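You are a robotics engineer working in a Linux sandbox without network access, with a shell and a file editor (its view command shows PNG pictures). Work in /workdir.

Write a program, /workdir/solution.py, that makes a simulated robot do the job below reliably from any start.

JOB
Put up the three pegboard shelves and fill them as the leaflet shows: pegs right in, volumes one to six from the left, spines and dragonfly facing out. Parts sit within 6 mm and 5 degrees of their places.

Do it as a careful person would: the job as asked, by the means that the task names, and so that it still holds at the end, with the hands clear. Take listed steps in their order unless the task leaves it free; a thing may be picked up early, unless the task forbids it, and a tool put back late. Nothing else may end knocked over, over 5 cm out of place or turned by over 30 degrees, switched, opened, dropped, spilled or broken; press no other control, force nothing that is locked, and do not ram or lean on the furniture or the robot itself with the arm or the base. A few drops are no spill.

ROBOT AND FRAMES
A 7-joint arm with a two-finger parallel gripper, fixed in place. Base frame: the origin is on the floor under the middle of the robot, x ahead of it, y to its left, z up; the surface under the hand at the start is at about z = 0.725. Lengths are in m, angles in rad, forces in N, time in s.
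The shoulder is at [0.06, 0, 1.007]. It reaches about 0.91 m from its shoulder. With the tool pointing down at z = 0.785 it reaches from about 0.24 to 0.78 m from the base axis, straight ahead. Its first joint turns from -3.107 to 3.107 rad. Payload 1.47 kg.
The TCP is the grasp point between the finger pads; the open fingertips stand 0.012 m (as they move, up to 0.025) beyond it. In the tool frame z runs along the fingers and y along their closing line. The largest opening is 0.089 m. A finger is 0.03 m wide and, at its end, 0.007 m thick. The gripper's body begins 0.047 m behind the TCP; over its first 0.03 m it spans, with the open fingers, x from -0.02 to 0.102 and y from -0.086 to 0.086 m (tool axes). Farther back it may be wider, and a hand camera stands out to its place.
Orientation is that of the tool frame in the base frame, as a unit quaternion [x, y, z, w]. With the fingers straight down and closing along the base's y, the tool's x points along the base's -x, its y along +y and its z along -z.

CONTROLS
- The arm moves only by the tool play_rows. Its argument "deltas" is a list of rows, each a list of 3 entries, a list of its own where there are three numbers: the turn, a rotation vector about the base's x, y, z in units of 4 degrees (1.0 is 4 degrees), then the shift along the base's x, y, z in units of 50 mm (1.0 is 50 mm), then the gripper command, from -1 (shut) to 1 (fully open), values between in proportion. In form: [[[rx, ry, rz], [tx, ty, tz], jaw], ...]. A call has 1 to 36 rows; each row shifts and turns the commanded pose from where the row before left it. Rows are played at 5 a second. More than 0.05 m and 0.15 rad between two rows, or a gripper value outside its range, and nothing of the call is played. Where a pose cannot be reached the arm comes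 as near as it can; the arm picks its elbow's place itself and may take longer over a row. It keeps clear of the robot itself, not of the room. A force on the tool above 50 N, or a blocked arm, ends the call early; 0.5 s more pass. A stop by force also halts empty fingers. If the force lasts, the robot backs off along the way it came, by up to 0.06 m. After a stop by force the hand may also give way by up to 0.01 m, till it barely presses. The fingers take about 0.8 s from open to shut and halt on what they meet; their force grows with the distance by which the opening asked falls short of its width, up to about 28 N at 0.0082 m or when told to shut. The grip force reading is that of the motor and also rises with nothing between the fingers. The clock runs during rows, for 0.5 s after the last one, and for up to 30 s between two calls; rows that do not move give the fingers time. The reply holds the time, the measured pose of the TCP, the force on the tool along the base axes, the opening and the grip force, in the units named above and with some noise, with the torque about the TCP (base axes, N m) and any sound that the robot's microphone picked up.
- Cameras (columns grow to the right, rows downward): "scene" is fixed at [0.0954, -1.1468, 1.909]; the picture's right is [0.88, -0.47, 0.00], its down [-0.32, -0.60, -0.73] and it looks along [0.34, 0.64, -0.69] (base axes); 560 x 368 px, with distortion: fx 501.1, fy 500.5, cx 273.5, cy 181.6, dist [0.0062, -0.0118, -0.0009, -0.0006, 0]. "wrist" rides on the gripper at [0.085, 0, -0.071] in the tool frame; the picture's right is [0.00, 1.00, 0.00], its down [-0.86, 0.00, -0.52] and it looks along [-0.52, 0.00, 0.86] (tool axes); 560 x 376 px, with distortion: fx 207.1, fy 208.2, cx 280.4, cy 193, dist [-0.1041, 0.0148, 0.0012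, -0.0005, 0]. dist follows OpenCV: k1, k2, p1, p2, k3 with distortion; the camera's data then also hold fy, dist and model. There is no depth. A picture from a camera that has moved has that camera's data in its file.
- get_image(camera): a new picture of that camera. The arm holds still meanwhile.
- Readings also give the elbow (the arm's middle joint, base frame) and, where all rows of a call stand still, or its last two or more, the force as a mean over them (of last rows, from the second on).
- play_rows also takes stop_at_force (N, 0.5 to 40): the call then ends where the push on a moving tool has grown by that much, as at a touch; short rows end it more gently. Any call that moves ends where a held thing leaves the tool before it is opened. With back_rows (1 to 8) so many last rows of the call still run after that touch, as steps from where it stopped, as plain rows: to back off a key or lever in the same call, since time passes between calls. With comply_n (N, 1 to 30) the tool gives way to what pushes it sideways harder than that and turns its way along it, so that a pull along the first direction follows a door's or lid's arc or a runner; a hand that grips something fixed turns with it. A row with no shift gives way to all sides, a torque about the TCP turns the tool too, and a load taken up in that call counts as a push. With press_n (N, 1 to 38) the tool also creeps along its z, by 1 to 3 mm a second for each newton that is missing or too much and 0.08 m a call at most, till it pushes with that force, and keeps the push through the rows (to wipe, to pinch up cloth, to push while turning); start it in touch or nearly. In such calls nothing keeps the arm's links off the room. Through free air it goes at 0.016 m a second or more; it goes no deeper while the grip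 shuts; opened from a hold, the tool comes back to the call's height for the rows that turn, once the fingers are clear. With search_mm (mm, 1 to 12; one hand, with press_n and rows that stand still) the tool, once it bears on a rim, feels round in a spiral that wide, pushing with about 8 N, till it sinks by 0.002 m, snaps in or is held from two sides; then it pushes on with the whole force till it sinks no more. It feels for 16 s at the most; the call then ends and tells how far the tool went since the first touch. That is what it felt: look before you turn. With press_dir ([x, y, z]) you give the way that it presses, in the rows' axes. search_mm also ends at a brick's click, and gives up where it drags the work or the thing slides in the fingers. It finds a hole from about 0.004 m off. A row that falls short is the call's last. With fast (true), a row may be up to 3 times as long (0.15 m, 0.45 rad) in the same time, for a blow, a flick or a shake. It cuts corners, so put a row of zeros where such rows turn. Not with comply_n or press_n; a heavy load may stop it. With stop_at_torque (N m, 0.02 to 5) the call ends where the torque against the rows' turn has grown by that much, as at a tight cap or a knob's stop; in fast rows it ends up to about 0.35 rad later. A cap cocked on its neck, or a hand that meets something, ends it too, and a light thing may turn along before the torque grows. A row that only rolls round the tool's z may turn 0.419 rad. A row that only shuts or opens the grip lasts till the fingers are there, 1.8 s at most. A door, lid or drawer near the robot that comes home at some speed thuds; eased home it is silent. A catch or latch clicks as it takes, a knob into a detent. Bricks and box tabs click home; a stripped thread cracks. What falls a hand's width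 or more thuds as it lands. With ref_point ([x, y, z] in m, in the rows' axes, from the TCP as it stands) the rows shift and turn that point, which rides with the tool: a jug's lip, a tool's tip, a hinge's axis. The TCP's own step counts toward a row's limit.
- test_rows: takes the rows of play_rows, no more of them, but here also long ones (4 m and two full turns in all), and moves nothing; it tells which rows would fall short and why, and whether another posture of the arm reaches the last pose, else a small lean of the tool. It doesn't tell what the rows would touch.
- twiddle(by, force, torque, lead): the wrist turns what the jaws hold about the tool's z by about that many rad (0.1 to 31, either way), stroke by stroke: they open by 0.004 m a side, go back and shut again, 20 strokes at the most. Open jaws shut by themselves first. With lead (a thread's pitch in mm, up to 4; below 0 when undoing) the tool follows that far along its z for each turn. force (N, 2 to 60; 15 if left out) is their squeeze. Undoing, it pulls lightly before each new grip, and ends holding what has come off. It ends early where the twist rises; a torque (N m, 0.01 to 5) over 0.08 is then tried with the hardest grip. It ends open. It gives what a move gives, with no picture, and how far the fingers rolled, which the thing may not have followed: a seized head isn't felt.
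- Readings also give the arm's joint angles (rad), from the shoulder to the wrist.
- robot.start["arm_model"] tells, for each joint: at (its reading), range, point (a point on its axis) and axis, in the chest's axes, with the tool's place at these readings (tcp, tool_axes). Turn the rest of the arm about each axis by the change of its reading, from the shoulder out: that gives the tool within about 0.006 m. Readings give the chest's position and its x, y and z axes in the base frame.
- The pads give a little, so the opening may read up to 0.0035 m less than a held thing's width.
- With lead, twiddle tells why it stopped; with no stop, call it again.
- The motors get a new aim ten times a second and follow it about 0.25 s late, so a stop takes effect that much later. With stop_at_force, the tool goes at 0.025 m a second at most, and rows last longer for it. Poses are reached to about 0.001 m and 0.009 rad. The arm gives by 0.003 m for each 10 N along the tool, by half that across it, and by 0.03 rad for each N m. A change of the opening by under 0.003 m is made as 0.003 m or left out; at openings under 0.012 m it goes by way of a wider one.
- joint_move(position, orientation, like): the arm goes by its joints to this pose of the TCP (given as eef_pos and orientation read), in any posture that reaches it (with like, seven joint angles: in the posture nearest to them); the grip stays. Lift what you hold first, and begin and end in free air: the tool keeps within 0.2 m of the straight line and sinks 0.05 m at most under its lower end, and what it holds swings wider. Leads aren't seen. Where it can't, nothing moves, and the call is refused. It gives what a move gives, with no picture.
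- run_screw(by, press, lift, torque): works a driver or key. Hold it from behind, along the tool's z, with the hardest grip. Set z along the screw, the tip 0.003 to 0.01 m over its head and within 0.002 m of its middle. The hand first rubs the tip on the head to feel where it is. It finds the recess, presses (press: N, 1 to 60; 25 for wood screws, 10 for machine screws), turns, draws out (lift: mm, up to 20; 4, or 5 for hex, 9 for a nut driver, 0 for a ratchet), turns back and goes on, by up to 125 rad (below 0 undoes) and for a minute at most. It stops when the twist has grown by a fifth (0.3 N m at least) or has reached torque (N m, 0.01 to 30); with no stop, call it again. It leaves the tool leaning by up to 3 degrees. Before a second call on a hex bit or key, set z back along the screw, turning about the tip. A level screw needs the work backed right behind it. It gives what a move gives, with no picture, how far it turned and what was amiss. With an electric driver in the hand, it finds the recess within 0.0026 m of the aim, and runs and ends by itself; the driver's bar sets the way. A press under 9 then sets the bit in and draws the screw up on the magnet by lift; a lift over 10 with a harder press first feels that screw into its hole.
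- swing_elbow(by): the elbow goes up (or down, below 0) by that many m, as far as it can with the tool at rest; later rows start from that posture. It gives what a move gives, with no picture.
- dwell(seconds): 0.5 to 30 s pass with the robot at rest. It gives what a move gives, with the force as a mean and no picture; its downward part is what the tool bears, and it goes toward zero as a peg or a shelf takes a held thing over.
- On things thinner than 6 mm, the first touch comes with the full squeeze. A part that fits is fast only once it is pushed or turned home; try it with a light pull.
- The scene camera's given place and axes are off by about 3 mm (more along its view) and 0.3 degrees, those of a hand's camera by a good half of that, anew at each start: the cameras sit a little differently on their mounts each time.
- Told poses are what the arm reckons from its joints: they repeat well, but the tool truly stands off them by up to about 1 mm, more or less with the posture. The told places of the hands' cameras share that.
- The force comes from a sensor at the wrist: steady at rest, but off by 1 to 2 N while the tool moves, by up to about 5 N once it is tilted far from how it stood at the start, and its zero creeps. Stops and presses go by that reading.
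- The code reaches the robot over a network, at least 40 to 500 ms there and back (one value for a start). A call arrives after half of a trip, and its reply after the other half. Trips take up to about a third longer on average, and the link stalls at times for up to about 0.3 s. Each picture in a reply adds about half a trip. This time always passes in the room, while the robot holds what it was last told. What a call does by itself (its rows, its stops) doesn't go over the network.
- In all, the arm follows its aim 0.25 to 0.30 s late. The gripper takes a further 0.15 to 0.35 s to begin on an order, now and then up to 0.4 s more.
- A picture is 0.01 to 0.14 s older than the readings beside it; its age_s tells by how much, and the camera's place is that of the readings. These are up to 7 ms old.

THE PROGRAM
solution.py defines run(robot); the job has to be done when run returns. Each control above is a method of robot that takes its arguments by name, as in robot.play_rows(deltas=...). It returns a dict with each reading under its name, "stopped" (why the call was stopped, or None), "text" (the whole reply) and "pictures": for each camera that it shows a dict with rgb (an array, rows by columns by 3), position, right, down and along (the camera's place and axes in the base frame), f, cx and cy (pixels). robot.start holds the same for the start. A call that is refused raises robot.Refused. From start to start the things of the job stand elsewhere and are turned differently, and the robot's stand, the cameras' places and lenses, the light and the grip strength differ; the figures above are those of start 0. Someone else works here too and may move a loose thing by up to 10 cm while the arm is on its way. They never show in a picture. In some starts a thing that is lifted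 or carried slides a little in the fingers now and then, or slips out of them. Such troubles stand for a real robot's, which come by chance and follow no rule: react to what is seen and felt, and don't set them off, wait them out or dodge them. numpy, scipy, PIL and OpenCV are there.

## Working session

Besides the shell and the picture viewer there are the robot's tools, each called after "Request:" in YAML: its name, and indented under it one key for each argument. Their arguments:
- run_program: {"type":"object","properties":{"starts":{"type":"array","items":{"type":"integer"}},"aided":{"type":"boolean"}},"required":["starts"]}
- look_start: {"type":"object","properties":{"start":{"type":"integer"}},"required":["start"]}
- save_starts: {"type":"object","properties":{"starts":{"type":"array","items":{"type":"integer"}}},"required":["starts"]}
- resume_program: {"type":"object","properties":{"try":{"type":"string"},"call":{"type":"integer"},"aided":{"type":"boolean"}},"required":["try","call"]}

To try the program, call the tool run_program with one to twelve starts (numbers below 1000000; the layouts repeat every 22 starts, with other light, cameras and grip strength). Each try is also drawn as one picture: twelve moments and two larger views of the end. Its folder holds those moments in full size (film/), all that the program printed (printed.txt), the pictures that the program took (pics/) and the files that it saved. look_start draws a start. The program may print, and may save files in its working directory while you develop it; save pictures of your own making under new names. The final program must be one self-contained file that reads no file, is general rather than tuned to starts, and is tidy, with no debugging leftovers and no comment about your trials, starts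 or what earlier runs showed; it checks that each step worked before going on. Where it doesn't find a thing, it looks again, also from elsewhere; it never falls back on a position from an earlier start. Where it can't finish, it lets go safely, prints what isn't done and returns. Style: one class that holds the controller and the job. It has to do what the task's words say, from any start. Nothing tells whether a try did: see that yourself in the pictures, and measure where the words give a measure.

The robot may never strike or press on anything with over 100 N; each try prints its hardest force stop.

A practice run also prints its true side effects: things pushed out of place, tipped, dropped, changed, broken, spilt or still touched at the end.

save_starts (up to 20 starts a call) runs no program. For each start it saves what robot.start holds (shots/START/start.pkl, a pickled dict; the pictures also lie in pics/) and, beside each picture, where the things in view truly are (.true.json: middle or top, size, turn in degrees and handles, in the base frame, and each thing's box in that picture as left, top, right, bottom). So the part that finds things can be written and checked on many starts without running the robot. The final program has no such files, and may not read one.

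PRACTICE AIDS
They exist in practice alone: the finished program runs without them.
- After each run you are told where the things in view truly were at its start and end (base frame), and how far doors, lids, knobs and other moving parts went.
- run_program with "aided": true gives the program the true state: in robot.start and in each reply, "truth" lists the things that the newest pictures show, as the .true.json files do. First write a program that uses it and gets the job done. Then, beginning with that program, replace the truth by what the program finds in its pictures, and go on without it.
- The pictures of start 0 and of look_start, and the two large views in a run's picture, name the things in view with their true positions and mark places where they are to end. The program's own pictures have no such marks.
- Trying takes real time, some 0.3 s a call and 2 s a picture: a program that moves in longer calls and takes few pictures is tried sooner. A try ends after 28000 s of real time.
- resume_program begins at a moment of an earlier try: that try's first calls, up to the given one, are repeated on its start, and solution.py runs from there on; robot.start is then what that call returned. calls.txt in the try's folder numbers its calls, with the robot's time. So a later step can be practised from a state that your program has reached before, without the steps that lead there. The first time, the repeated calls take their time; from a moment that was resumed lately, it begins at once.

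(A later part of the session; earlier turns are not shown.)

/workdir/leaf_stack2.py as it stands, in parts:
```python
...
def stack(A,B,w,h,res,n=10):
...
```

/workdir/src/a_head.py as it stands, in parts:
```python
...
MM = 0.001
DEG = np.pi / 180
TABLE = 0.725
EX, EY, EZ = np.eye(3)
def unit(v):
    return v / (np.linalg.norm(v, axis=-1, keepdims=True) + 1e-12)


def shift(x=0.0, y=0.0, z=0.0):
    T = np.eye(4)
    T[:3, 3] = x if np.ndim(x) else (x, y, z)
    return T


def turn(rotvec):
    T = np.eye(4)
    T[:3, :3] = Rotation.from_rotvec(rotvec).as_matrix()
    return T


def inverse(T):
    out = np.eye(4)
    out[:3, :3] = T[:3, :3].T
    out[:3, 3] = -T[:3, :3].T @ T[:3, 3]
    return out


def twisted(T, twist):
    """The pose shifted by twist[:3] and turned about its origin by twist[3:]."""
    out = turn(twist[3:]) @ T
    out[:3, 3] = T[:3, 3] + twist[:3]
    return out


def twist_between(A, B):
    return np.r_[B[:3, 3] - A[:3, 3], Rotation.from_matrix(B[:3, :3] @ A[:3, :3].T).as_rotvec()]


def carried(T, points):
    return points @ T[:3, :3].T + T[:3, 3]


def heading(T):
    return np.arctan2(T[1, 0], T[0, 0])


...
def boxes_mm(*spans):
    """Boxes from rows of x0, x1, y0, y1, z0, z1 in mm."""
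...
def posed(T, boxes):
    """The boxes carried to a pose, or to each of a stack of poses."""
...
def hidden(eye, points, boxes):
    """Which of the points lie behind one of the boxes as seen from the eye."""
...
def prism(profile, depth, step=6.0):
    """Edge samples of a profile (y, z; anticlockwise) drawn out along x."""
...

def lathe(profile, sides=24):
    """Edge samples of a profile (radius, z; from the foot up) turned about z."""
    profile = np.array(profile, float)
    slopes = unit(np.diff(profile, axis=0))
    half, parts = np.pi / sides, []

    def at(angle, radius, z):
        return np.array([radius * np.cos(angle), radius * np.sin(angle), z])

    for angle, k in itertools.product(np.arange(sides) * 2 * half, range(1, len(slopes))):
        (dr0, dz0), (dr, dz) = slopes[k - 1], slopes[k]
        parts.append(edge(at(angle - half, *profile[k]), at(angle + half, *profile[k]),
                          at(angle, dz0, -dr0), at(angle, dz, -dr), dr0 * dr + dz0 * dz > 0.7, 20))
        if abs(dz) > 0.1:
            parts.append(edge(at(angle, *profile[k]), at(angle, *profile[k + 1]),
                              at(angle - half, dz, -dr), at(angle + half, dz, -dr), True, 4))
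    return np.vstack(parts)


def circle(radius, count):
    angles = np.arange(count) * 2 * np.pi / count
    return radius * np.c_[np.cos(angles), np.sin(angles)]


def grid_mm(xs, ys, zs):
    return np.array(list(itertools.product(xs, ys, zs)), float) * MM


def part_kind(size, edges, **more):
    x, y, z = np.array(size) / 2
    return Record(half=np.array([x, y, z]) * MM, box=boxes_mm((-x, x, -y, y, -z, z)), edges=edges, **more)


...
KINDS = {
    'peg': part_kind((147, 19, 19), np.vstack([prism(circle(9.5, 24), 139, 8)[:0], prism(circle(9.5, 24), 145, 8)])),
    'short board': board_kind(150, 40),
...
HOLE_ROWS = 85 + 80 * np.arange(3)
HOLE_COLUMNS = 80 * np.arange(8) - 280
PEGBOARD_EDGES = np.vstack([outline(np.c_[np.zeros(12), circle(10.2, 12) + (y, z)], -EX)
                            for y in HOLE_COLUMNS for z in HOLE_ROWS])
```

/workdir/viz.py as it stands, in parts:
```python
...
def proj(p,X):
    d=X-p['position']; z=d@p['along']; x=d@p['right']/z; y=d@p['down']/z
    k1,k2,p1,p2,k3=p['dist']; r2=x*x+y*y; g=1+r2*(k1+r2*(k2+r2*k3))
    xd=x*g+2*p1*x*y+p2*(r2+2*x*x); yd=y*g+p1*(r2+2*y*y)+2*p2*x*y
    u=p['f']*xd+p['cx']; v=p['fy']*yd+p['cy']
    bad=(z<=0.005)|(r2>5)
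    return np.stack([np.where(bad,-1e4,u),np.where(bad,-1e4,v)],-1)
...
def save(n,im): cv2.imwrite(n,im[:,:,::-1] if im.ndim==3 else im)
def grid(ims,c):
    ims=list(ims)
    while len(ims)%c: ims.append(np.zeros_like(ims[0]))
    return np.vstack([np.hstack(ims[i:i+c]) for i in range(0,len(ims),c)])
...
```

View /workdir/tmp/m.png

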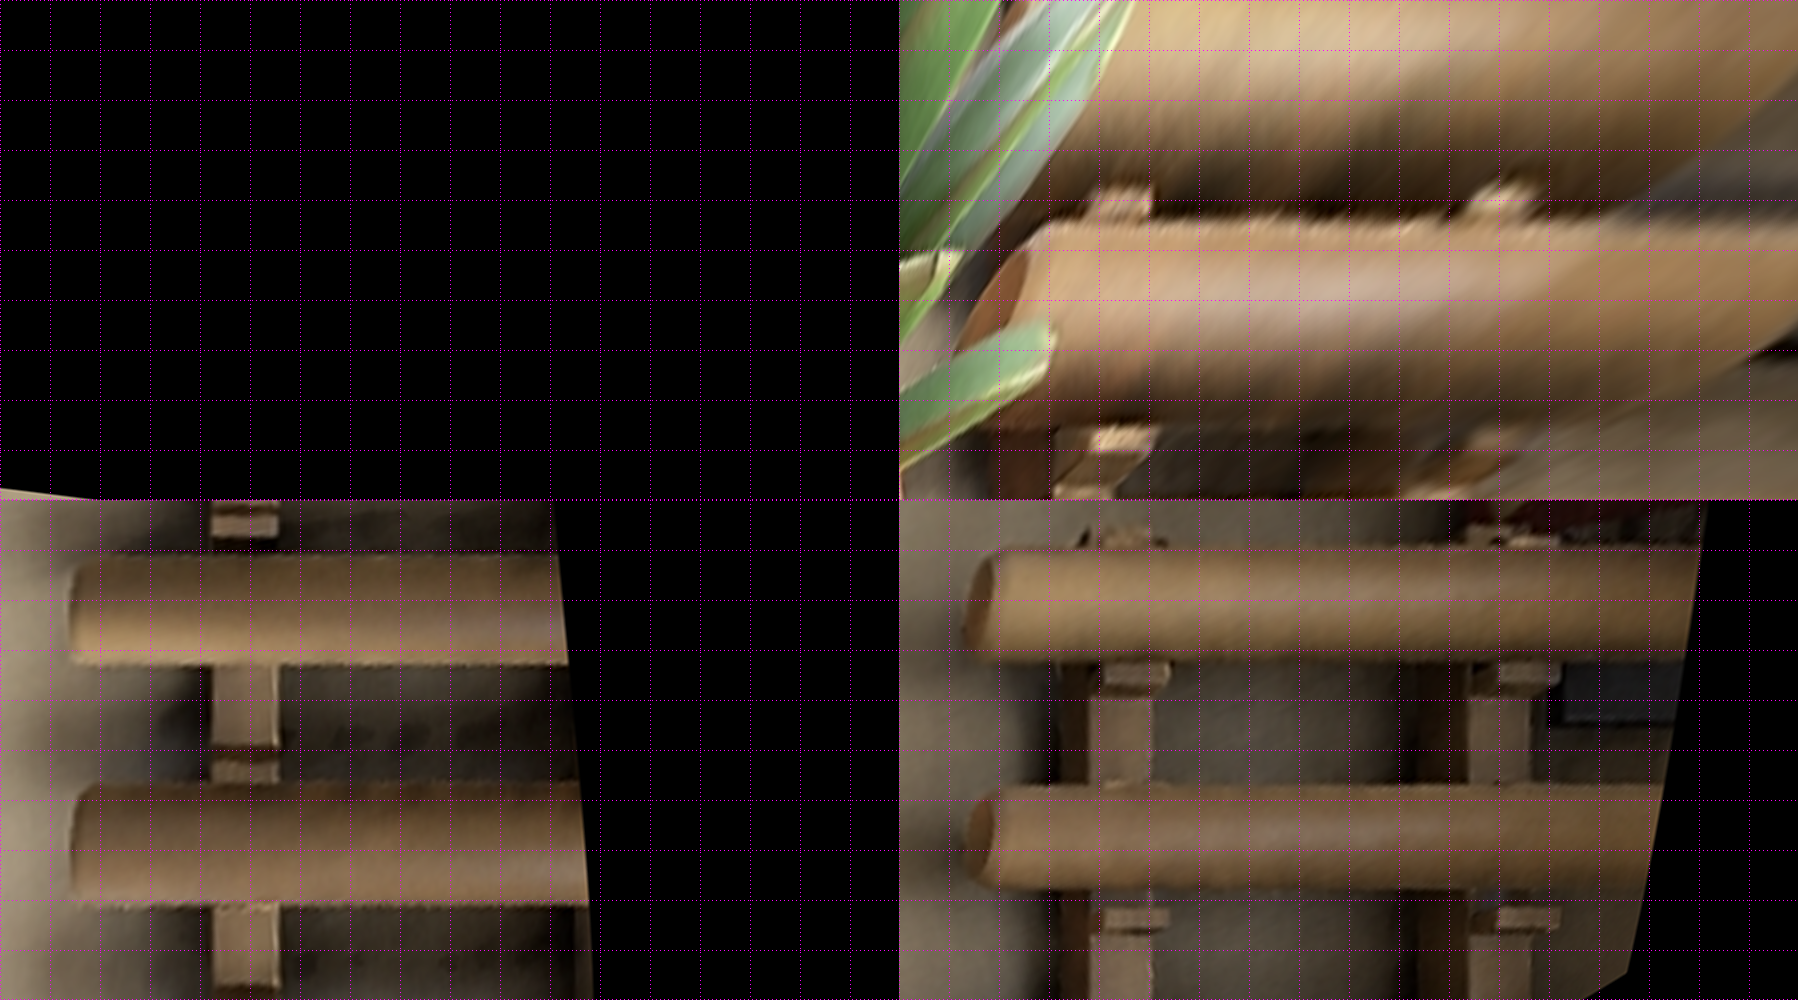

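```bash
cd /workdir && python - <<'E'
s=open('src/a_head.py').read()
s=s.replace("""part_kind((147, 19, 19), np.vstack([prism(circle(9.5, 24), 139, 8)[:0], prism(circle(9.5, 24), 145, 8)])),""",
"""part_kind((147, 19, 19), lathe([(0, -73.5), (7.3, -73.5), (9.5, -70), (9.5, 70), (7.3, 73.5), (0, 73.5)],
                                          step=8)[:, [2, 0, 1, 5, 3, 4, 8, 6, 7, 11, 9, 10, 12]]),""")
s=s.replace("def lathe(profile, sides=24):","def lathe(profile, sides=24, step=4.0):").replace("dz, -dr), True, 4))","dz, -dr), True, step))")
s+='''

def hand_boxes(width):
    """The gripper in the tool frame at an opening: six finger boxes, then its body, then the camera."""
    w = width / MM / 2
    tip = np.interp(2 * w, (0, 22, 44, 66, 89), (25, 24.2, 22, 18, 12))
    wide = np.interp(2 * w, (0, 22, 44, 89), (50, 60, 70, 86))
    fingers = [span for s in (-1, 1) for span in (
        (-15.5, 15.5, s * w, s * (w + 7.5), tip - 12, tip),
        (-15.5, 15.5, s * w, s * (w + 13), tip - 42, tip - 12),
        (-12, 12, s * (w + 1), s * (w + 20), -50, tip - 42))]
    return boxes_mm(*fingers, (-9, 9, -wide + 10, wide - 10, -60, -42), (-9, 9, -wide, wide, -88, -55),
                    (-25, 25, -50, 50, -70, -47), (-37, 37, -50, 50, -155, -70), (-60, -37, -18, 18, -122, -84),
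                    (-42, 42, -56, 42, -235, -155), (35, 90, -12, 12, -132, -95), (76, 107, -22, 22, -102, -66))
'''
open('src/a_head.py','w').write(s)
E
cat > src/c_vision.py <<'E'
    # ---------------------------------------------------------------- pictures

    def view_from(self, picture):
        """A wrist picture with what the edge search needs."""
        told = np.eye(4)
        told[:3] = np.array([picture[key] for key in ('right', 'down', 'along', 'position')]).T
        told[:3, :3] = Rotation.from_matrix(told[:3, :3]).as_matrix()
        level = cv2.GaussianBlur(np.log(picture['rgb'].astype(np.float32) + 12), (0, 0), 0.7)
        view = Record(told=told, T=told @ self.mount, level=level, dist=np.array(picture['dist'], float),
                      focal=np.array([picture['f'], picture['fy']]), centre=np.array([picture['cx'], picture['cy']]),
                      slopes=[cv2.Scharr(level, cv2.CV_32F, dx, 1 - dx, scale=1 / 32) for dx in (1, 0)],
                      colour=cv2.blur(picture['rgb'].astype(np.float32), (3, 3)), tool=self.T)
        view.free = self.free_of_hand(view)
        return view

    def free_of_hand(self, view):
        """The pixels in which the gripper itself does not show."""
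        key = round(self.width / 0.002)
        if key not in self.masks:
            height, width = view.level.shape[:2]
            pixels = np.stack(np.meshgrid(np.arange(0, width, 2.0), np.arange(0, height, 2.0)), -1)
            flat = cv2.undistortPoints((pixels.reshape(-1, 1, 2) - view.centre) / view.focal, np.eye(3), view.dist)
            far = carried(view.T, np.c_[flat[:, 0], np.ones(len(flat))])
            mask = ~hidden(view.T[:3, 3], far, posed(view.tool, hand_boxes(self.width)[:10]))
            mask = cv2.resize(mask.reshape(pixels.shape[:2]).astype(np.uint8), (width, height))
            self.masks[key] = cv2.erode(mask, np.ones((7, 7)), borderValue=0) > 0
        return self.masks[key]

    @staticmethod
    def project(view, points):
        local = (points - view.T[:3, 3]) @ view.T[:3, :3]
        x, y = np.moveaxis(local[..., :2] / np.maximum(local[..., 2:], 1e-4), -1, 0)
        k1, k2, p1, p2, k3 = view.dist
        r2 = np.minimum(x * x + y * y, 4.5)
        gain = 1 + r2 * (k1 + r2 * (k2 + r2 * k3))
        return np.stack([x * gain + 2 * p1 * x * y + p2 * (r2 + 2 * x * x),
                         y * gain + 2 * p2 * x * y + p1 * (r2 + 2 * y * y)], -1) * view.focal + view.centre

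    @staticmethod
    def in_picture(view, pixels):
        height, width = view.free.shape
        return view.free[np.clip(pixels[..., 1], 0, height - 1).astype(int),
                         np.clip(pixels[..., 0], 0, width - 1).astype(int)]

    def seen(self, view, points, screens):
        ok = self.in_picture(view, self.project(view, points))
        if ok.any() and len(screens):
            ok[ok] = ~hidden(view.T[:3, 3], points[ok], screens)
        return ok

    def colour_of(self, points, normal, views, screens):
        """Log colours of surface points, freed of the camera's cast, from all views that show them."""
        found = [np.zeros((0, 3))]
        for view in views:
            ok = self.seen(view, points, screens)
            if normal is not None:
                ok &= unit(view.T[:3, 3] - points) @ normal > 0.2
            u, v = self.project(view, points[ok]).round().astype(int).T
            found.append(np.log(view.colour[v, u] + 5) - self.cast)
        return np.vstack(found)

    # ------------------------------------------------------------- edge models

    def edge_peaks(self, edges, T, view, screens, reach):
        """Looks across each visible edge sample and lists the strongest steps in colour near it."""
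        points = carried(T, edges[:, :3])
        along, n1, n2 = (edges[:, k:k + 3] @ T[:3, :3].T for k in (3, 6, 9))
        sight = unit(view.T[:3, 3] - points)
        f1, f2, smooth = (n1 * sight).sum(1), (n2 * sight).sum(1), edges[:, 12] > 0
        ok = np.where(smooth, f1 * f2 < 0, np.maximum(f1, f2) > 0.08)
        along = np.where(smooth[:, None], unit(np.cross(n1 + n2, sight)), along)
        ok[ok] = self.seen(view, points[ok], screens)
        if not ok.any():
            return None
        points, along, across = points[ok], along[ok], unit(np.cross(along, sight))[ok]
        pixels = self.project(view, points)
        run = self.project(view, points + along * MM) - pixels
        weight = np.minimum(np.linalg.norm(run, axis=1) / 0.6, 1)
        run = unit(run)
        normal = run[:, ::-1] * (1, -1)
        scale = ((self.project(view, points + across * MM) - pixels) * normal).sum(1) / MM
        count = int(min(np.abs(scale).max() * reach + 3, 45) / 0.5)
        steps = np.arange(-count, count + 1) * 0.5
        taps = (pixels[:, None, None] + steps[:, None] * normal[:, None, None]
                + np.array([-2, 0, 2])[:, None, None] * run[:, None, None]).astype(np.float32)
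        gx, gy = (cv2.remap(slope, taps.reshape(len(points), -1, 2), None, cv2.INTER_CUBIC)
                  .reshape(len(points), 3, -1, 3).mean(1) for slope in view.slopes)
        strong, astray = (np.linalg.norm(gx * d[:, :1, None] + gy * d[:, 1:, None], axis=2) for d in (normal, run))
        left, middle, right = strong[:, :-2], strong[:, 1:-1], strong[:, 2:]
        value = np.maximum(middle - astray[:, 1:-1] - 0.006, 0) * (middle > left) * (middle >= right)
        value *= self.in_picture(view, taps[:, 1, 1:-1])
        place = steps[1:-1] + 0.25 * (left - right) / np.minimum(left + right - 2 * middle, -1e-9)
        best = np.argsort(-value, axis=1)[:, :8]
        value = np.take_along_axis(value, best, 1)
        padding = ((0, 0), (0, 8 - best.shape[1]))
        return Record(points=points, pull=across * scale[:, None], weight=weight,
                      place=np.pad(np.take_along_axis(place, best, 1), padding),
                      value=np.pad(value / (value + 0.03), padding))

    @staticmethod
    def pixel_rates(peaks, origin):
        """How far each sample moves across its edge for a twist about the origin."""
        return np.c_[peaks.pull, np.cross(peaks.points - origin, peaks.pull)]

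    @staticmethod
    def settle(rates, place, value, weight, step, blurs, prior=0.05):
        """Draws the samples to their nearest peaks; gives the step and how firmly it is held."""
        for blur in blurs:
            miss = place - (rates @ step)[:, None]
            pull = value * np.exp(-0.5 * (miss / blur) ** 2)
            total = pull.sum(1)
            trust = weight * total / (total + 0.3)
            firm = rates.T @ (rates * trust[:, None]) + prior * np.eye(len(step))
            step = step + np.linalg.solve(
                firm, rates.T @ (trust * (pull * miss).sum(1) / (total + 1e-9)) - prior * step)
        return step, firm

    def fit(self, edges, T, views, screens, moves, scales=(1.0, 0.25)):
        """Fits an edge model. The rows of moves are the twists that span the search."""
        size = np.linalg.norm(edges[:, :3], axis=1).max()
        result = Record(T=T, score=0.0, count=0.0, spread=np.full(len(moves), np.inf))
        for scale in scales:
            span = moves * scale
            reach = np.linalg.norm(span[:, :3].sum(0)) + np.linalg.norm(span[:, 3:].sum(0)) * size * 0.7
            sets = [peaks for peaks in (self.edge_peaks(edges, result.T, view, screens, max(reach, 0.003))
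                                        for view in views) if peaks]
            if not sets:
                return Record(T=T, score=0.0, count=0.0, spread=result.spread)
            rates = np.vstack([self.pixel_rates(peaks, result.T[:3, 3]) for peaks in sets]) @ span.T
            place, value, weight = (np.concatenate([getattr(peaks, key) for peaks in sets])
                                    for key in ('place', 'value', 'weight'))
            side = {1: 41, 2: 25, 3: 13, 4: 7}.get(len(moves), 3)
            trials = np.array(list(itertools.product(np.linspace(-1, 1, side), repeat=len(moves))), np.float32)
            blur = np.maximum(np.linalg.norm(rates, axis=1) / (side - 1), 0.7)
            some = slice(None, None, len(rates) // 400 + 1)
            bins = np.arange(-48, 48.1, 0.5, dtype=np.float32)
            table = (value[some, :, None] * np.exp(
                -0.5 * ((bins - place[some, :, None]) / blur[some, None, None]) ** 2)).max(1) * weight[some, None]
            index = np.clip(rates[some].astype(np.float32) @ trials.T * 2 + 96.5, 0, 192).astype(np.int32)
            step = trials[np.take_along_axis(table, index, 1).sum(0).argmax()]
            step, firm = self.settle(rates, place, value, weight, step, [blur[:, None]] * 2 + [0.8] * 4)
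            miss = place - (rates @ step)[:, None]
            score = (value * np.exp(-0.5 * (miss / 0.8) ** 2)).max(1) @ weight / (weight.sum() + 10)
            result = Record(T=twisted(result.T, step @ span), score=score, count=weight.sum(),
                            spread=np.sqrt(np.diag(np.linalg.inv(firm))) * scale)
        return result

    @staticmethod
    def flat_moves(reach, angle):
        """The twists of a thing that stands on a level surface."""
        return np.diag([reach, reach, 0, 0, 0, angle])[[0, 1, 5] if angle else [0, 1]]

    # ---------------------------------------------------------------- pegboard

    def find_pegboard(self, view):
        """A first guess of the pegboard's pose from the pattern of its dark holes, or None."""
        grey = view.level.mean(2)
        spots = cv2.GaussianBlur(grey, (0, 0), 7) - cv2.GaussianBlur(grey, (0, 0), 2)
        spots = np.clip(spots, -0.05, 0.15) * view.free
        holes = grid_mm([0], HOLE_COLUMNS, HOLE_ROWS)
        places = grid_mm(np.arange(700, 930, 4), np.arange(-300, 300, 4), [TABLE / MM])
        best, found = 0.06, None
        for yaw in np.arange(-10, 10.1, 1.0) * DEG:
            pixels = self.project(view, places[:, None] + carried(turn(EZ * yaw), holes)).astype(np.float32)
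            score = cv2.remap(spots, pixels, None, cv2.INTER_LINEAR).mean(1)
            if score.max() > best:
                best, found = score.max(), shift(places[score.argmax()]) @ turn(EZ * yaw)
        return found

    def calibrate(self, T, views):
        """Fits the pegboard's pose and the camera's seat on the hand together to the holes."""
        T = self.fit(PEGBOARD_EDGES, T, views, [], self.flat_moves(0.006, 1.5 * DEG)).T
        own = np.diag([0.01, 0.01, 0.002, 0, 0, 0.03])[[0, 1, 2, 5]]
        seat = np.diag([0.0015] * 3 + [0.003] * 3)
        start, step = T, np.zeros(10)
        for blurs in ([2.0, 1.5, 1.2], [1.2, 1.0], [0.8] * 3):
            rates, sets = [], []
            for view in views:
                peaks = self.edge_peaks(PEGBOARD_EDGES, T, view, [], 0.005)
                if peaks:
                    axes = np.kron(np.eye(2), view.T[:3, :3])
                    rates.append(np.c_[self.pixel_rates(peaks, T[:3, 3]) @ own.T,
                                       -self.pixel_rates(peaks, view.T[:3, 3]) @ axes @ seat])
                    sets.append(peaks)
            rates = np.vstack(rates)
            place, value, weight = (np.concatenate([getattr(peaks, key) for peaks in sets])
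                                    for key in ('place', 'value', 'weight'))
            step, _ = self.settle(rates, place + (rates @ step)[:, None], value, weight, step, blurs, prior=6.0)
            T = twisted(start, step[:4] @ own)
            self.mount = twisted(np.eye(4), step[4:] @ seat)
            for view in views:
                view.T = view.told @ self.mount
        between = carried(T, grid_mm([0], HOLE_COLUMNS[1:] - 40, HOLE_ROWS[1:] + 30))
        grey = np.median(self.colour_of(between, -T[:3, 0], views, []), axis=0)
        self.cast = self.cast + grey - grey.mean()
        return T
E
cat > dev.py <<'E'
import glob,json,numpy as np,cv2,importlib.util,sys,os,pickle,warnings
from types import SimpleNamespace as Record
import viz
DY={}
for d,l in {0:(0,1,14,19,21),.05:(2,4,7,9,13),-.05:(5,6,8,10,11,12,15,16,18),-.1:(3,17,20)}.items():
    for s in l: DY[s]=d
def source():
    parts=sorted(glob.glob('/workdir/src/[a-y]_*.py'))
    return ''.join(open(p).read()+('\n' if not p.endswith('a_head.py') else '\n\n') for p in parts)
def load():
    open('/workdir/tmp/core.py','w').write(source())
    spec=importlib.util.spec_from_file_location('core','/workdir/tmp/core.py'); m=importlib.util.module_from_spec(spec); spec.loader.exec_module(m); return m
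C=load()
CAM=np.eye(4); a=np.radians(31.2); CAM[:3,:3]=np.array([[0,1,0],[-np.cos(a),0,-np.sin(a)],[-np.sin(a),0,np.cos(a)]]).T; CAM[:3,3]=[0.0845,0,-0.0706]
def job(start=0):
    st=pickle.load(open(f'/workdir/shots/{start%22}/start.pkl','rb'))
    return C.ShelfJob(Record(start=st))
def view(j,f,width=0.0889):
    p=viz.load(f); told=np.eye(4); told[:3]=np.array([p[k] for k in ('right','down','along','position')]).T
    j.T=told@C.inverse(CAM); j.width=width
    v=j.view_from(p); v.rgb=p['rgb']; v.file=f
    return v
def draw(j,v,items,k=2,screens=()):
    im=cv2.resize(v.rgb,None,fx=k,fy=k,interpolation=cv2.INTER_CUBIC)
    for edges,T,col in items:
        pk=j.edge_peaks(edges,T,v,screens,0.003)
        if pk:
            for u in (j.project(v,pk.points)+0.5)*k-0.5: cv2.circle(im,(int(round(u[0])),int(round(u[1]))),1 if k>2 else 0,col,-1)
    return im
def truth(s):
    return json.load(open(f'/workdir/shots/{s%22}/pics/000_scene.true.json'))['things']
E
cat > src/b_init.py <<'E'
class ShelfJob:
    def __init__(self, robot):
        self.robot = robot
        self.mount = np.eye(4)
        self.cast = np.zeros(3)
        self.masks = {}
E
cat > t_cal.py <<'E'
from dev import *
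import time
for s in range(12):
    j=job(s); t=time.time()
    vs=[view(j,f) for f in sorted(glob.glob(f'runs/008_start{s}/pics/*_wrist.png'))[1:]]
    T0=j.find_pegboard(vs[0]); t1=time.time()-t
    T=j.calibrate(T0,vs)
    print(s,(T0[:3,3]*1000).round(),((T[:3,3]-[0,DY[s],0])*1000).round(1),round(np.degrees(C.heading(T)),2),(C.twist_between(np.eye(4),j.mount)*1000).round(1),j.cast.round(2),round(j.fit(C.PEGBOARD_EDGES,T,vs,[],j.flat_moves(.001,.001)).score,2),round(t1,1),round(time.time()-t,1))
    if s==0:
        ims=[draw(j,v,[(C.PEGBOARD_EDGES,T,(255,0,0))]) for v in vs[:4]]
        m=cv2.resize(vs[0].free.astype(np.uint8),None,fx=2,fy=2); ims[0][m==0,1]=200
        viz.save('tmp/m.png',viz.grid(ims,2))
E
python t_cal.py
```

```text
0 [816.   0. 725.] [816.3   0.9 726.4] 0.04 [-0.8 -2.1 -3.4 -2.5  1.2 -0.3] [-0.01  0.    0.  ] 0.6 0.7 1.0
1 [820.   4. 725.] [814.9   1.2 724.6] 0.16 [ 0.5 -1.  -1.  -5.7 -0.1  1.4] [ 0.13  0.01 -0.14] 0.63 0.7 1.0
2 [820.  48. 725.] [815.4  -0.9 725.6] -0.01 [ 0.8 -1.2  0.9 -3.2 -0.2  2.8] [ 0.14  0.01 -0.15] 0.65 0.5 0.9
3 [ 820. -100.  725.] [815.3  -1.  724.7] -0.08 [-0.9  1.6  1.5 -3.8  1.   0.6] [ 0.11 -0.   -0.1 ] 0.6 0.6 0.9
4 [820.  52. 725.] [8.147e+02 2.000e-01 7.245e+02] 0.07 [ 0.4  0.6 -2.3 -2.5  0.1  1.2] [ 0.03 -0.02 -0.02] 0.5 0.5 0.8
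5 [816. -52. 725.] [8.151e+02 2.000e-01 7.240e+02] -0.09 [-0.2 -0.6 -1.5 -2.6 -3.7  1.7] [ 0.06 -0.   -0.06] 0.73 0.6 0.9
6 [816. -44. 725.] [ 8.159e+02 -1.000e-01  7.251e+02] 0.01 [ 1.3  0.  -2.6 -0.3  2.6 -0.2] [ 0.03 -0.01 -0.03] 0.69 0.5 0.9
7 [816.  48. 725.] [8.139e+02 1.000e-01 7.245e+02] 0.03 [ 1.1 -0.3  2.1 -0.8  0.8  0.2] [ 0.03 -0.02 -0.01] 0.76 0.5 0.8
8 [816. -52. 725.] [ 8.145e+02 -6.000e-01  7.244e+02] 0.02 [ 2.2  0.8  0.8  1.1  0.2 -1.6] [ 0.09 -0.01 -0.08] 0.72 0.5 0.8
9 [816.  52. 725.] [ 8.134e+02 -6.000e-01  7.251e+02] -0.0 [-0.2 -0.3 -1.  -0.2 -0.1 -1.9] [ 0.09  0.01 -0.1 ] 0.71 0.5 0.9
10 [816. -52. 725.] [ 8.141e+02 -2.000e-01  7.260e+02] 0.13 [-0.4  1.  -0.1  0.9 -2.6  1.9] [ 0.06 -0.01 -0.05] 0.68 0.5 1.0
11 [816. -44. 725.] [815.7  -0.  723.7] -0.07 [ 2.   0.2 -0.  -3.3  1.1  4. ] [ 0.12 -0.01 -0.11] 0.59 0.5 0.8
```

View /workdir/tmp/m.png

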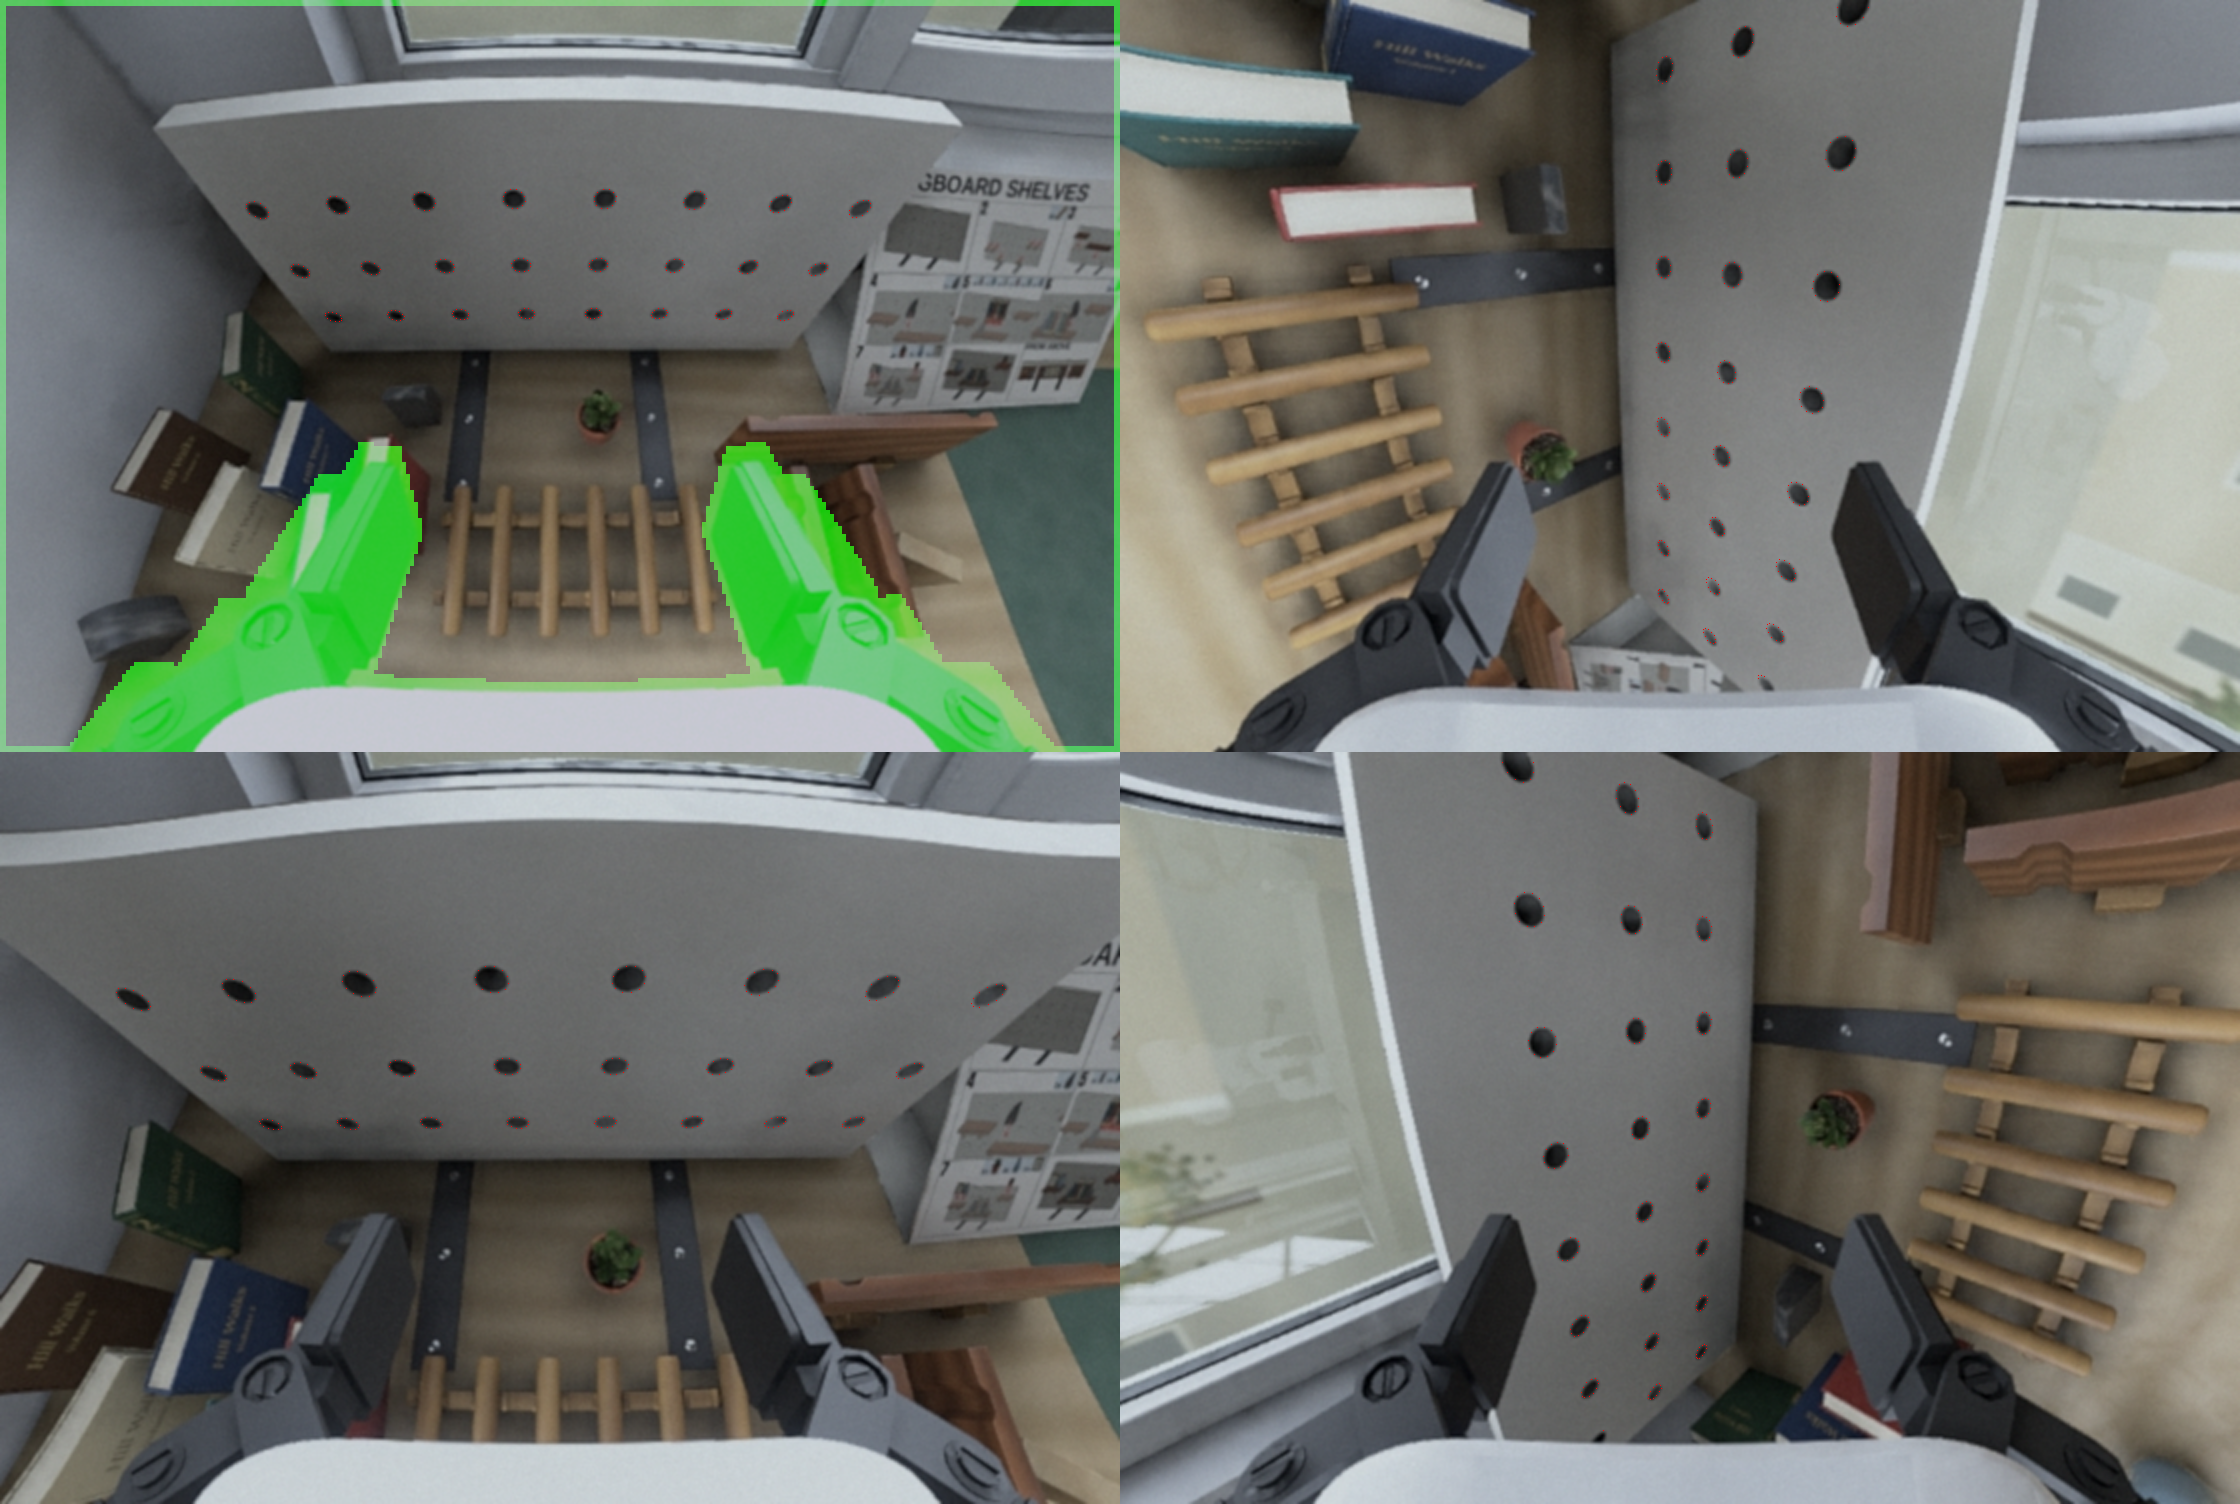

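```bash
cd /workdir && cat > t_furn.py <<'E'
from dev import *
ims=[]
for s in (7,5):
    j=job(s)
    vs=[view(j,f) for f in sorted(glob.glob(f'runs/008_start{s}/pics/*_wrist.png'))[1:]]
    T=j.calibrate(j.find_pegboard(vs[0]),vs)
    def rect(v,o,a,b,w,h,res,step):
        U,V=np.meshgrid(np.arange(int(w/res))*res,np.arange(int(h/res))*res)
        X=C.carried(T,np.array(o)+U[...,None]*np.array(a)+V[...,None]*np.array(b))
        im=cv2.remap(v.rgb,j.project(v,X).astype(np.float32),None,cv2.INTER_CUBIC)
        k=step/res
        for i in range(int(im.shape[1]/k)+1): im[::4,min(int(i*k),im.shape[1]-1)]=(255,0,255)
        for i in range(int(im.shape[0]/k)+1): im[min(int(i*k),im.shape[0]-1),::4]=(255,0,255)
        return im
    ims.append(rect(vs[0],[0,0.4,0.4],[0,-1,0],[0,0,-1],0.8,0.45,0.00125,0.05))
    ims.append(rect(vs[5],[0.05,0.0,0],[0,-1,0],[-1,0,0],0.8,0.45,0.00125,0.05))
viz.save('tmp/m.png',viz.grid(ims,2))
E
python t_furn.py
```

```text
(no output)
```

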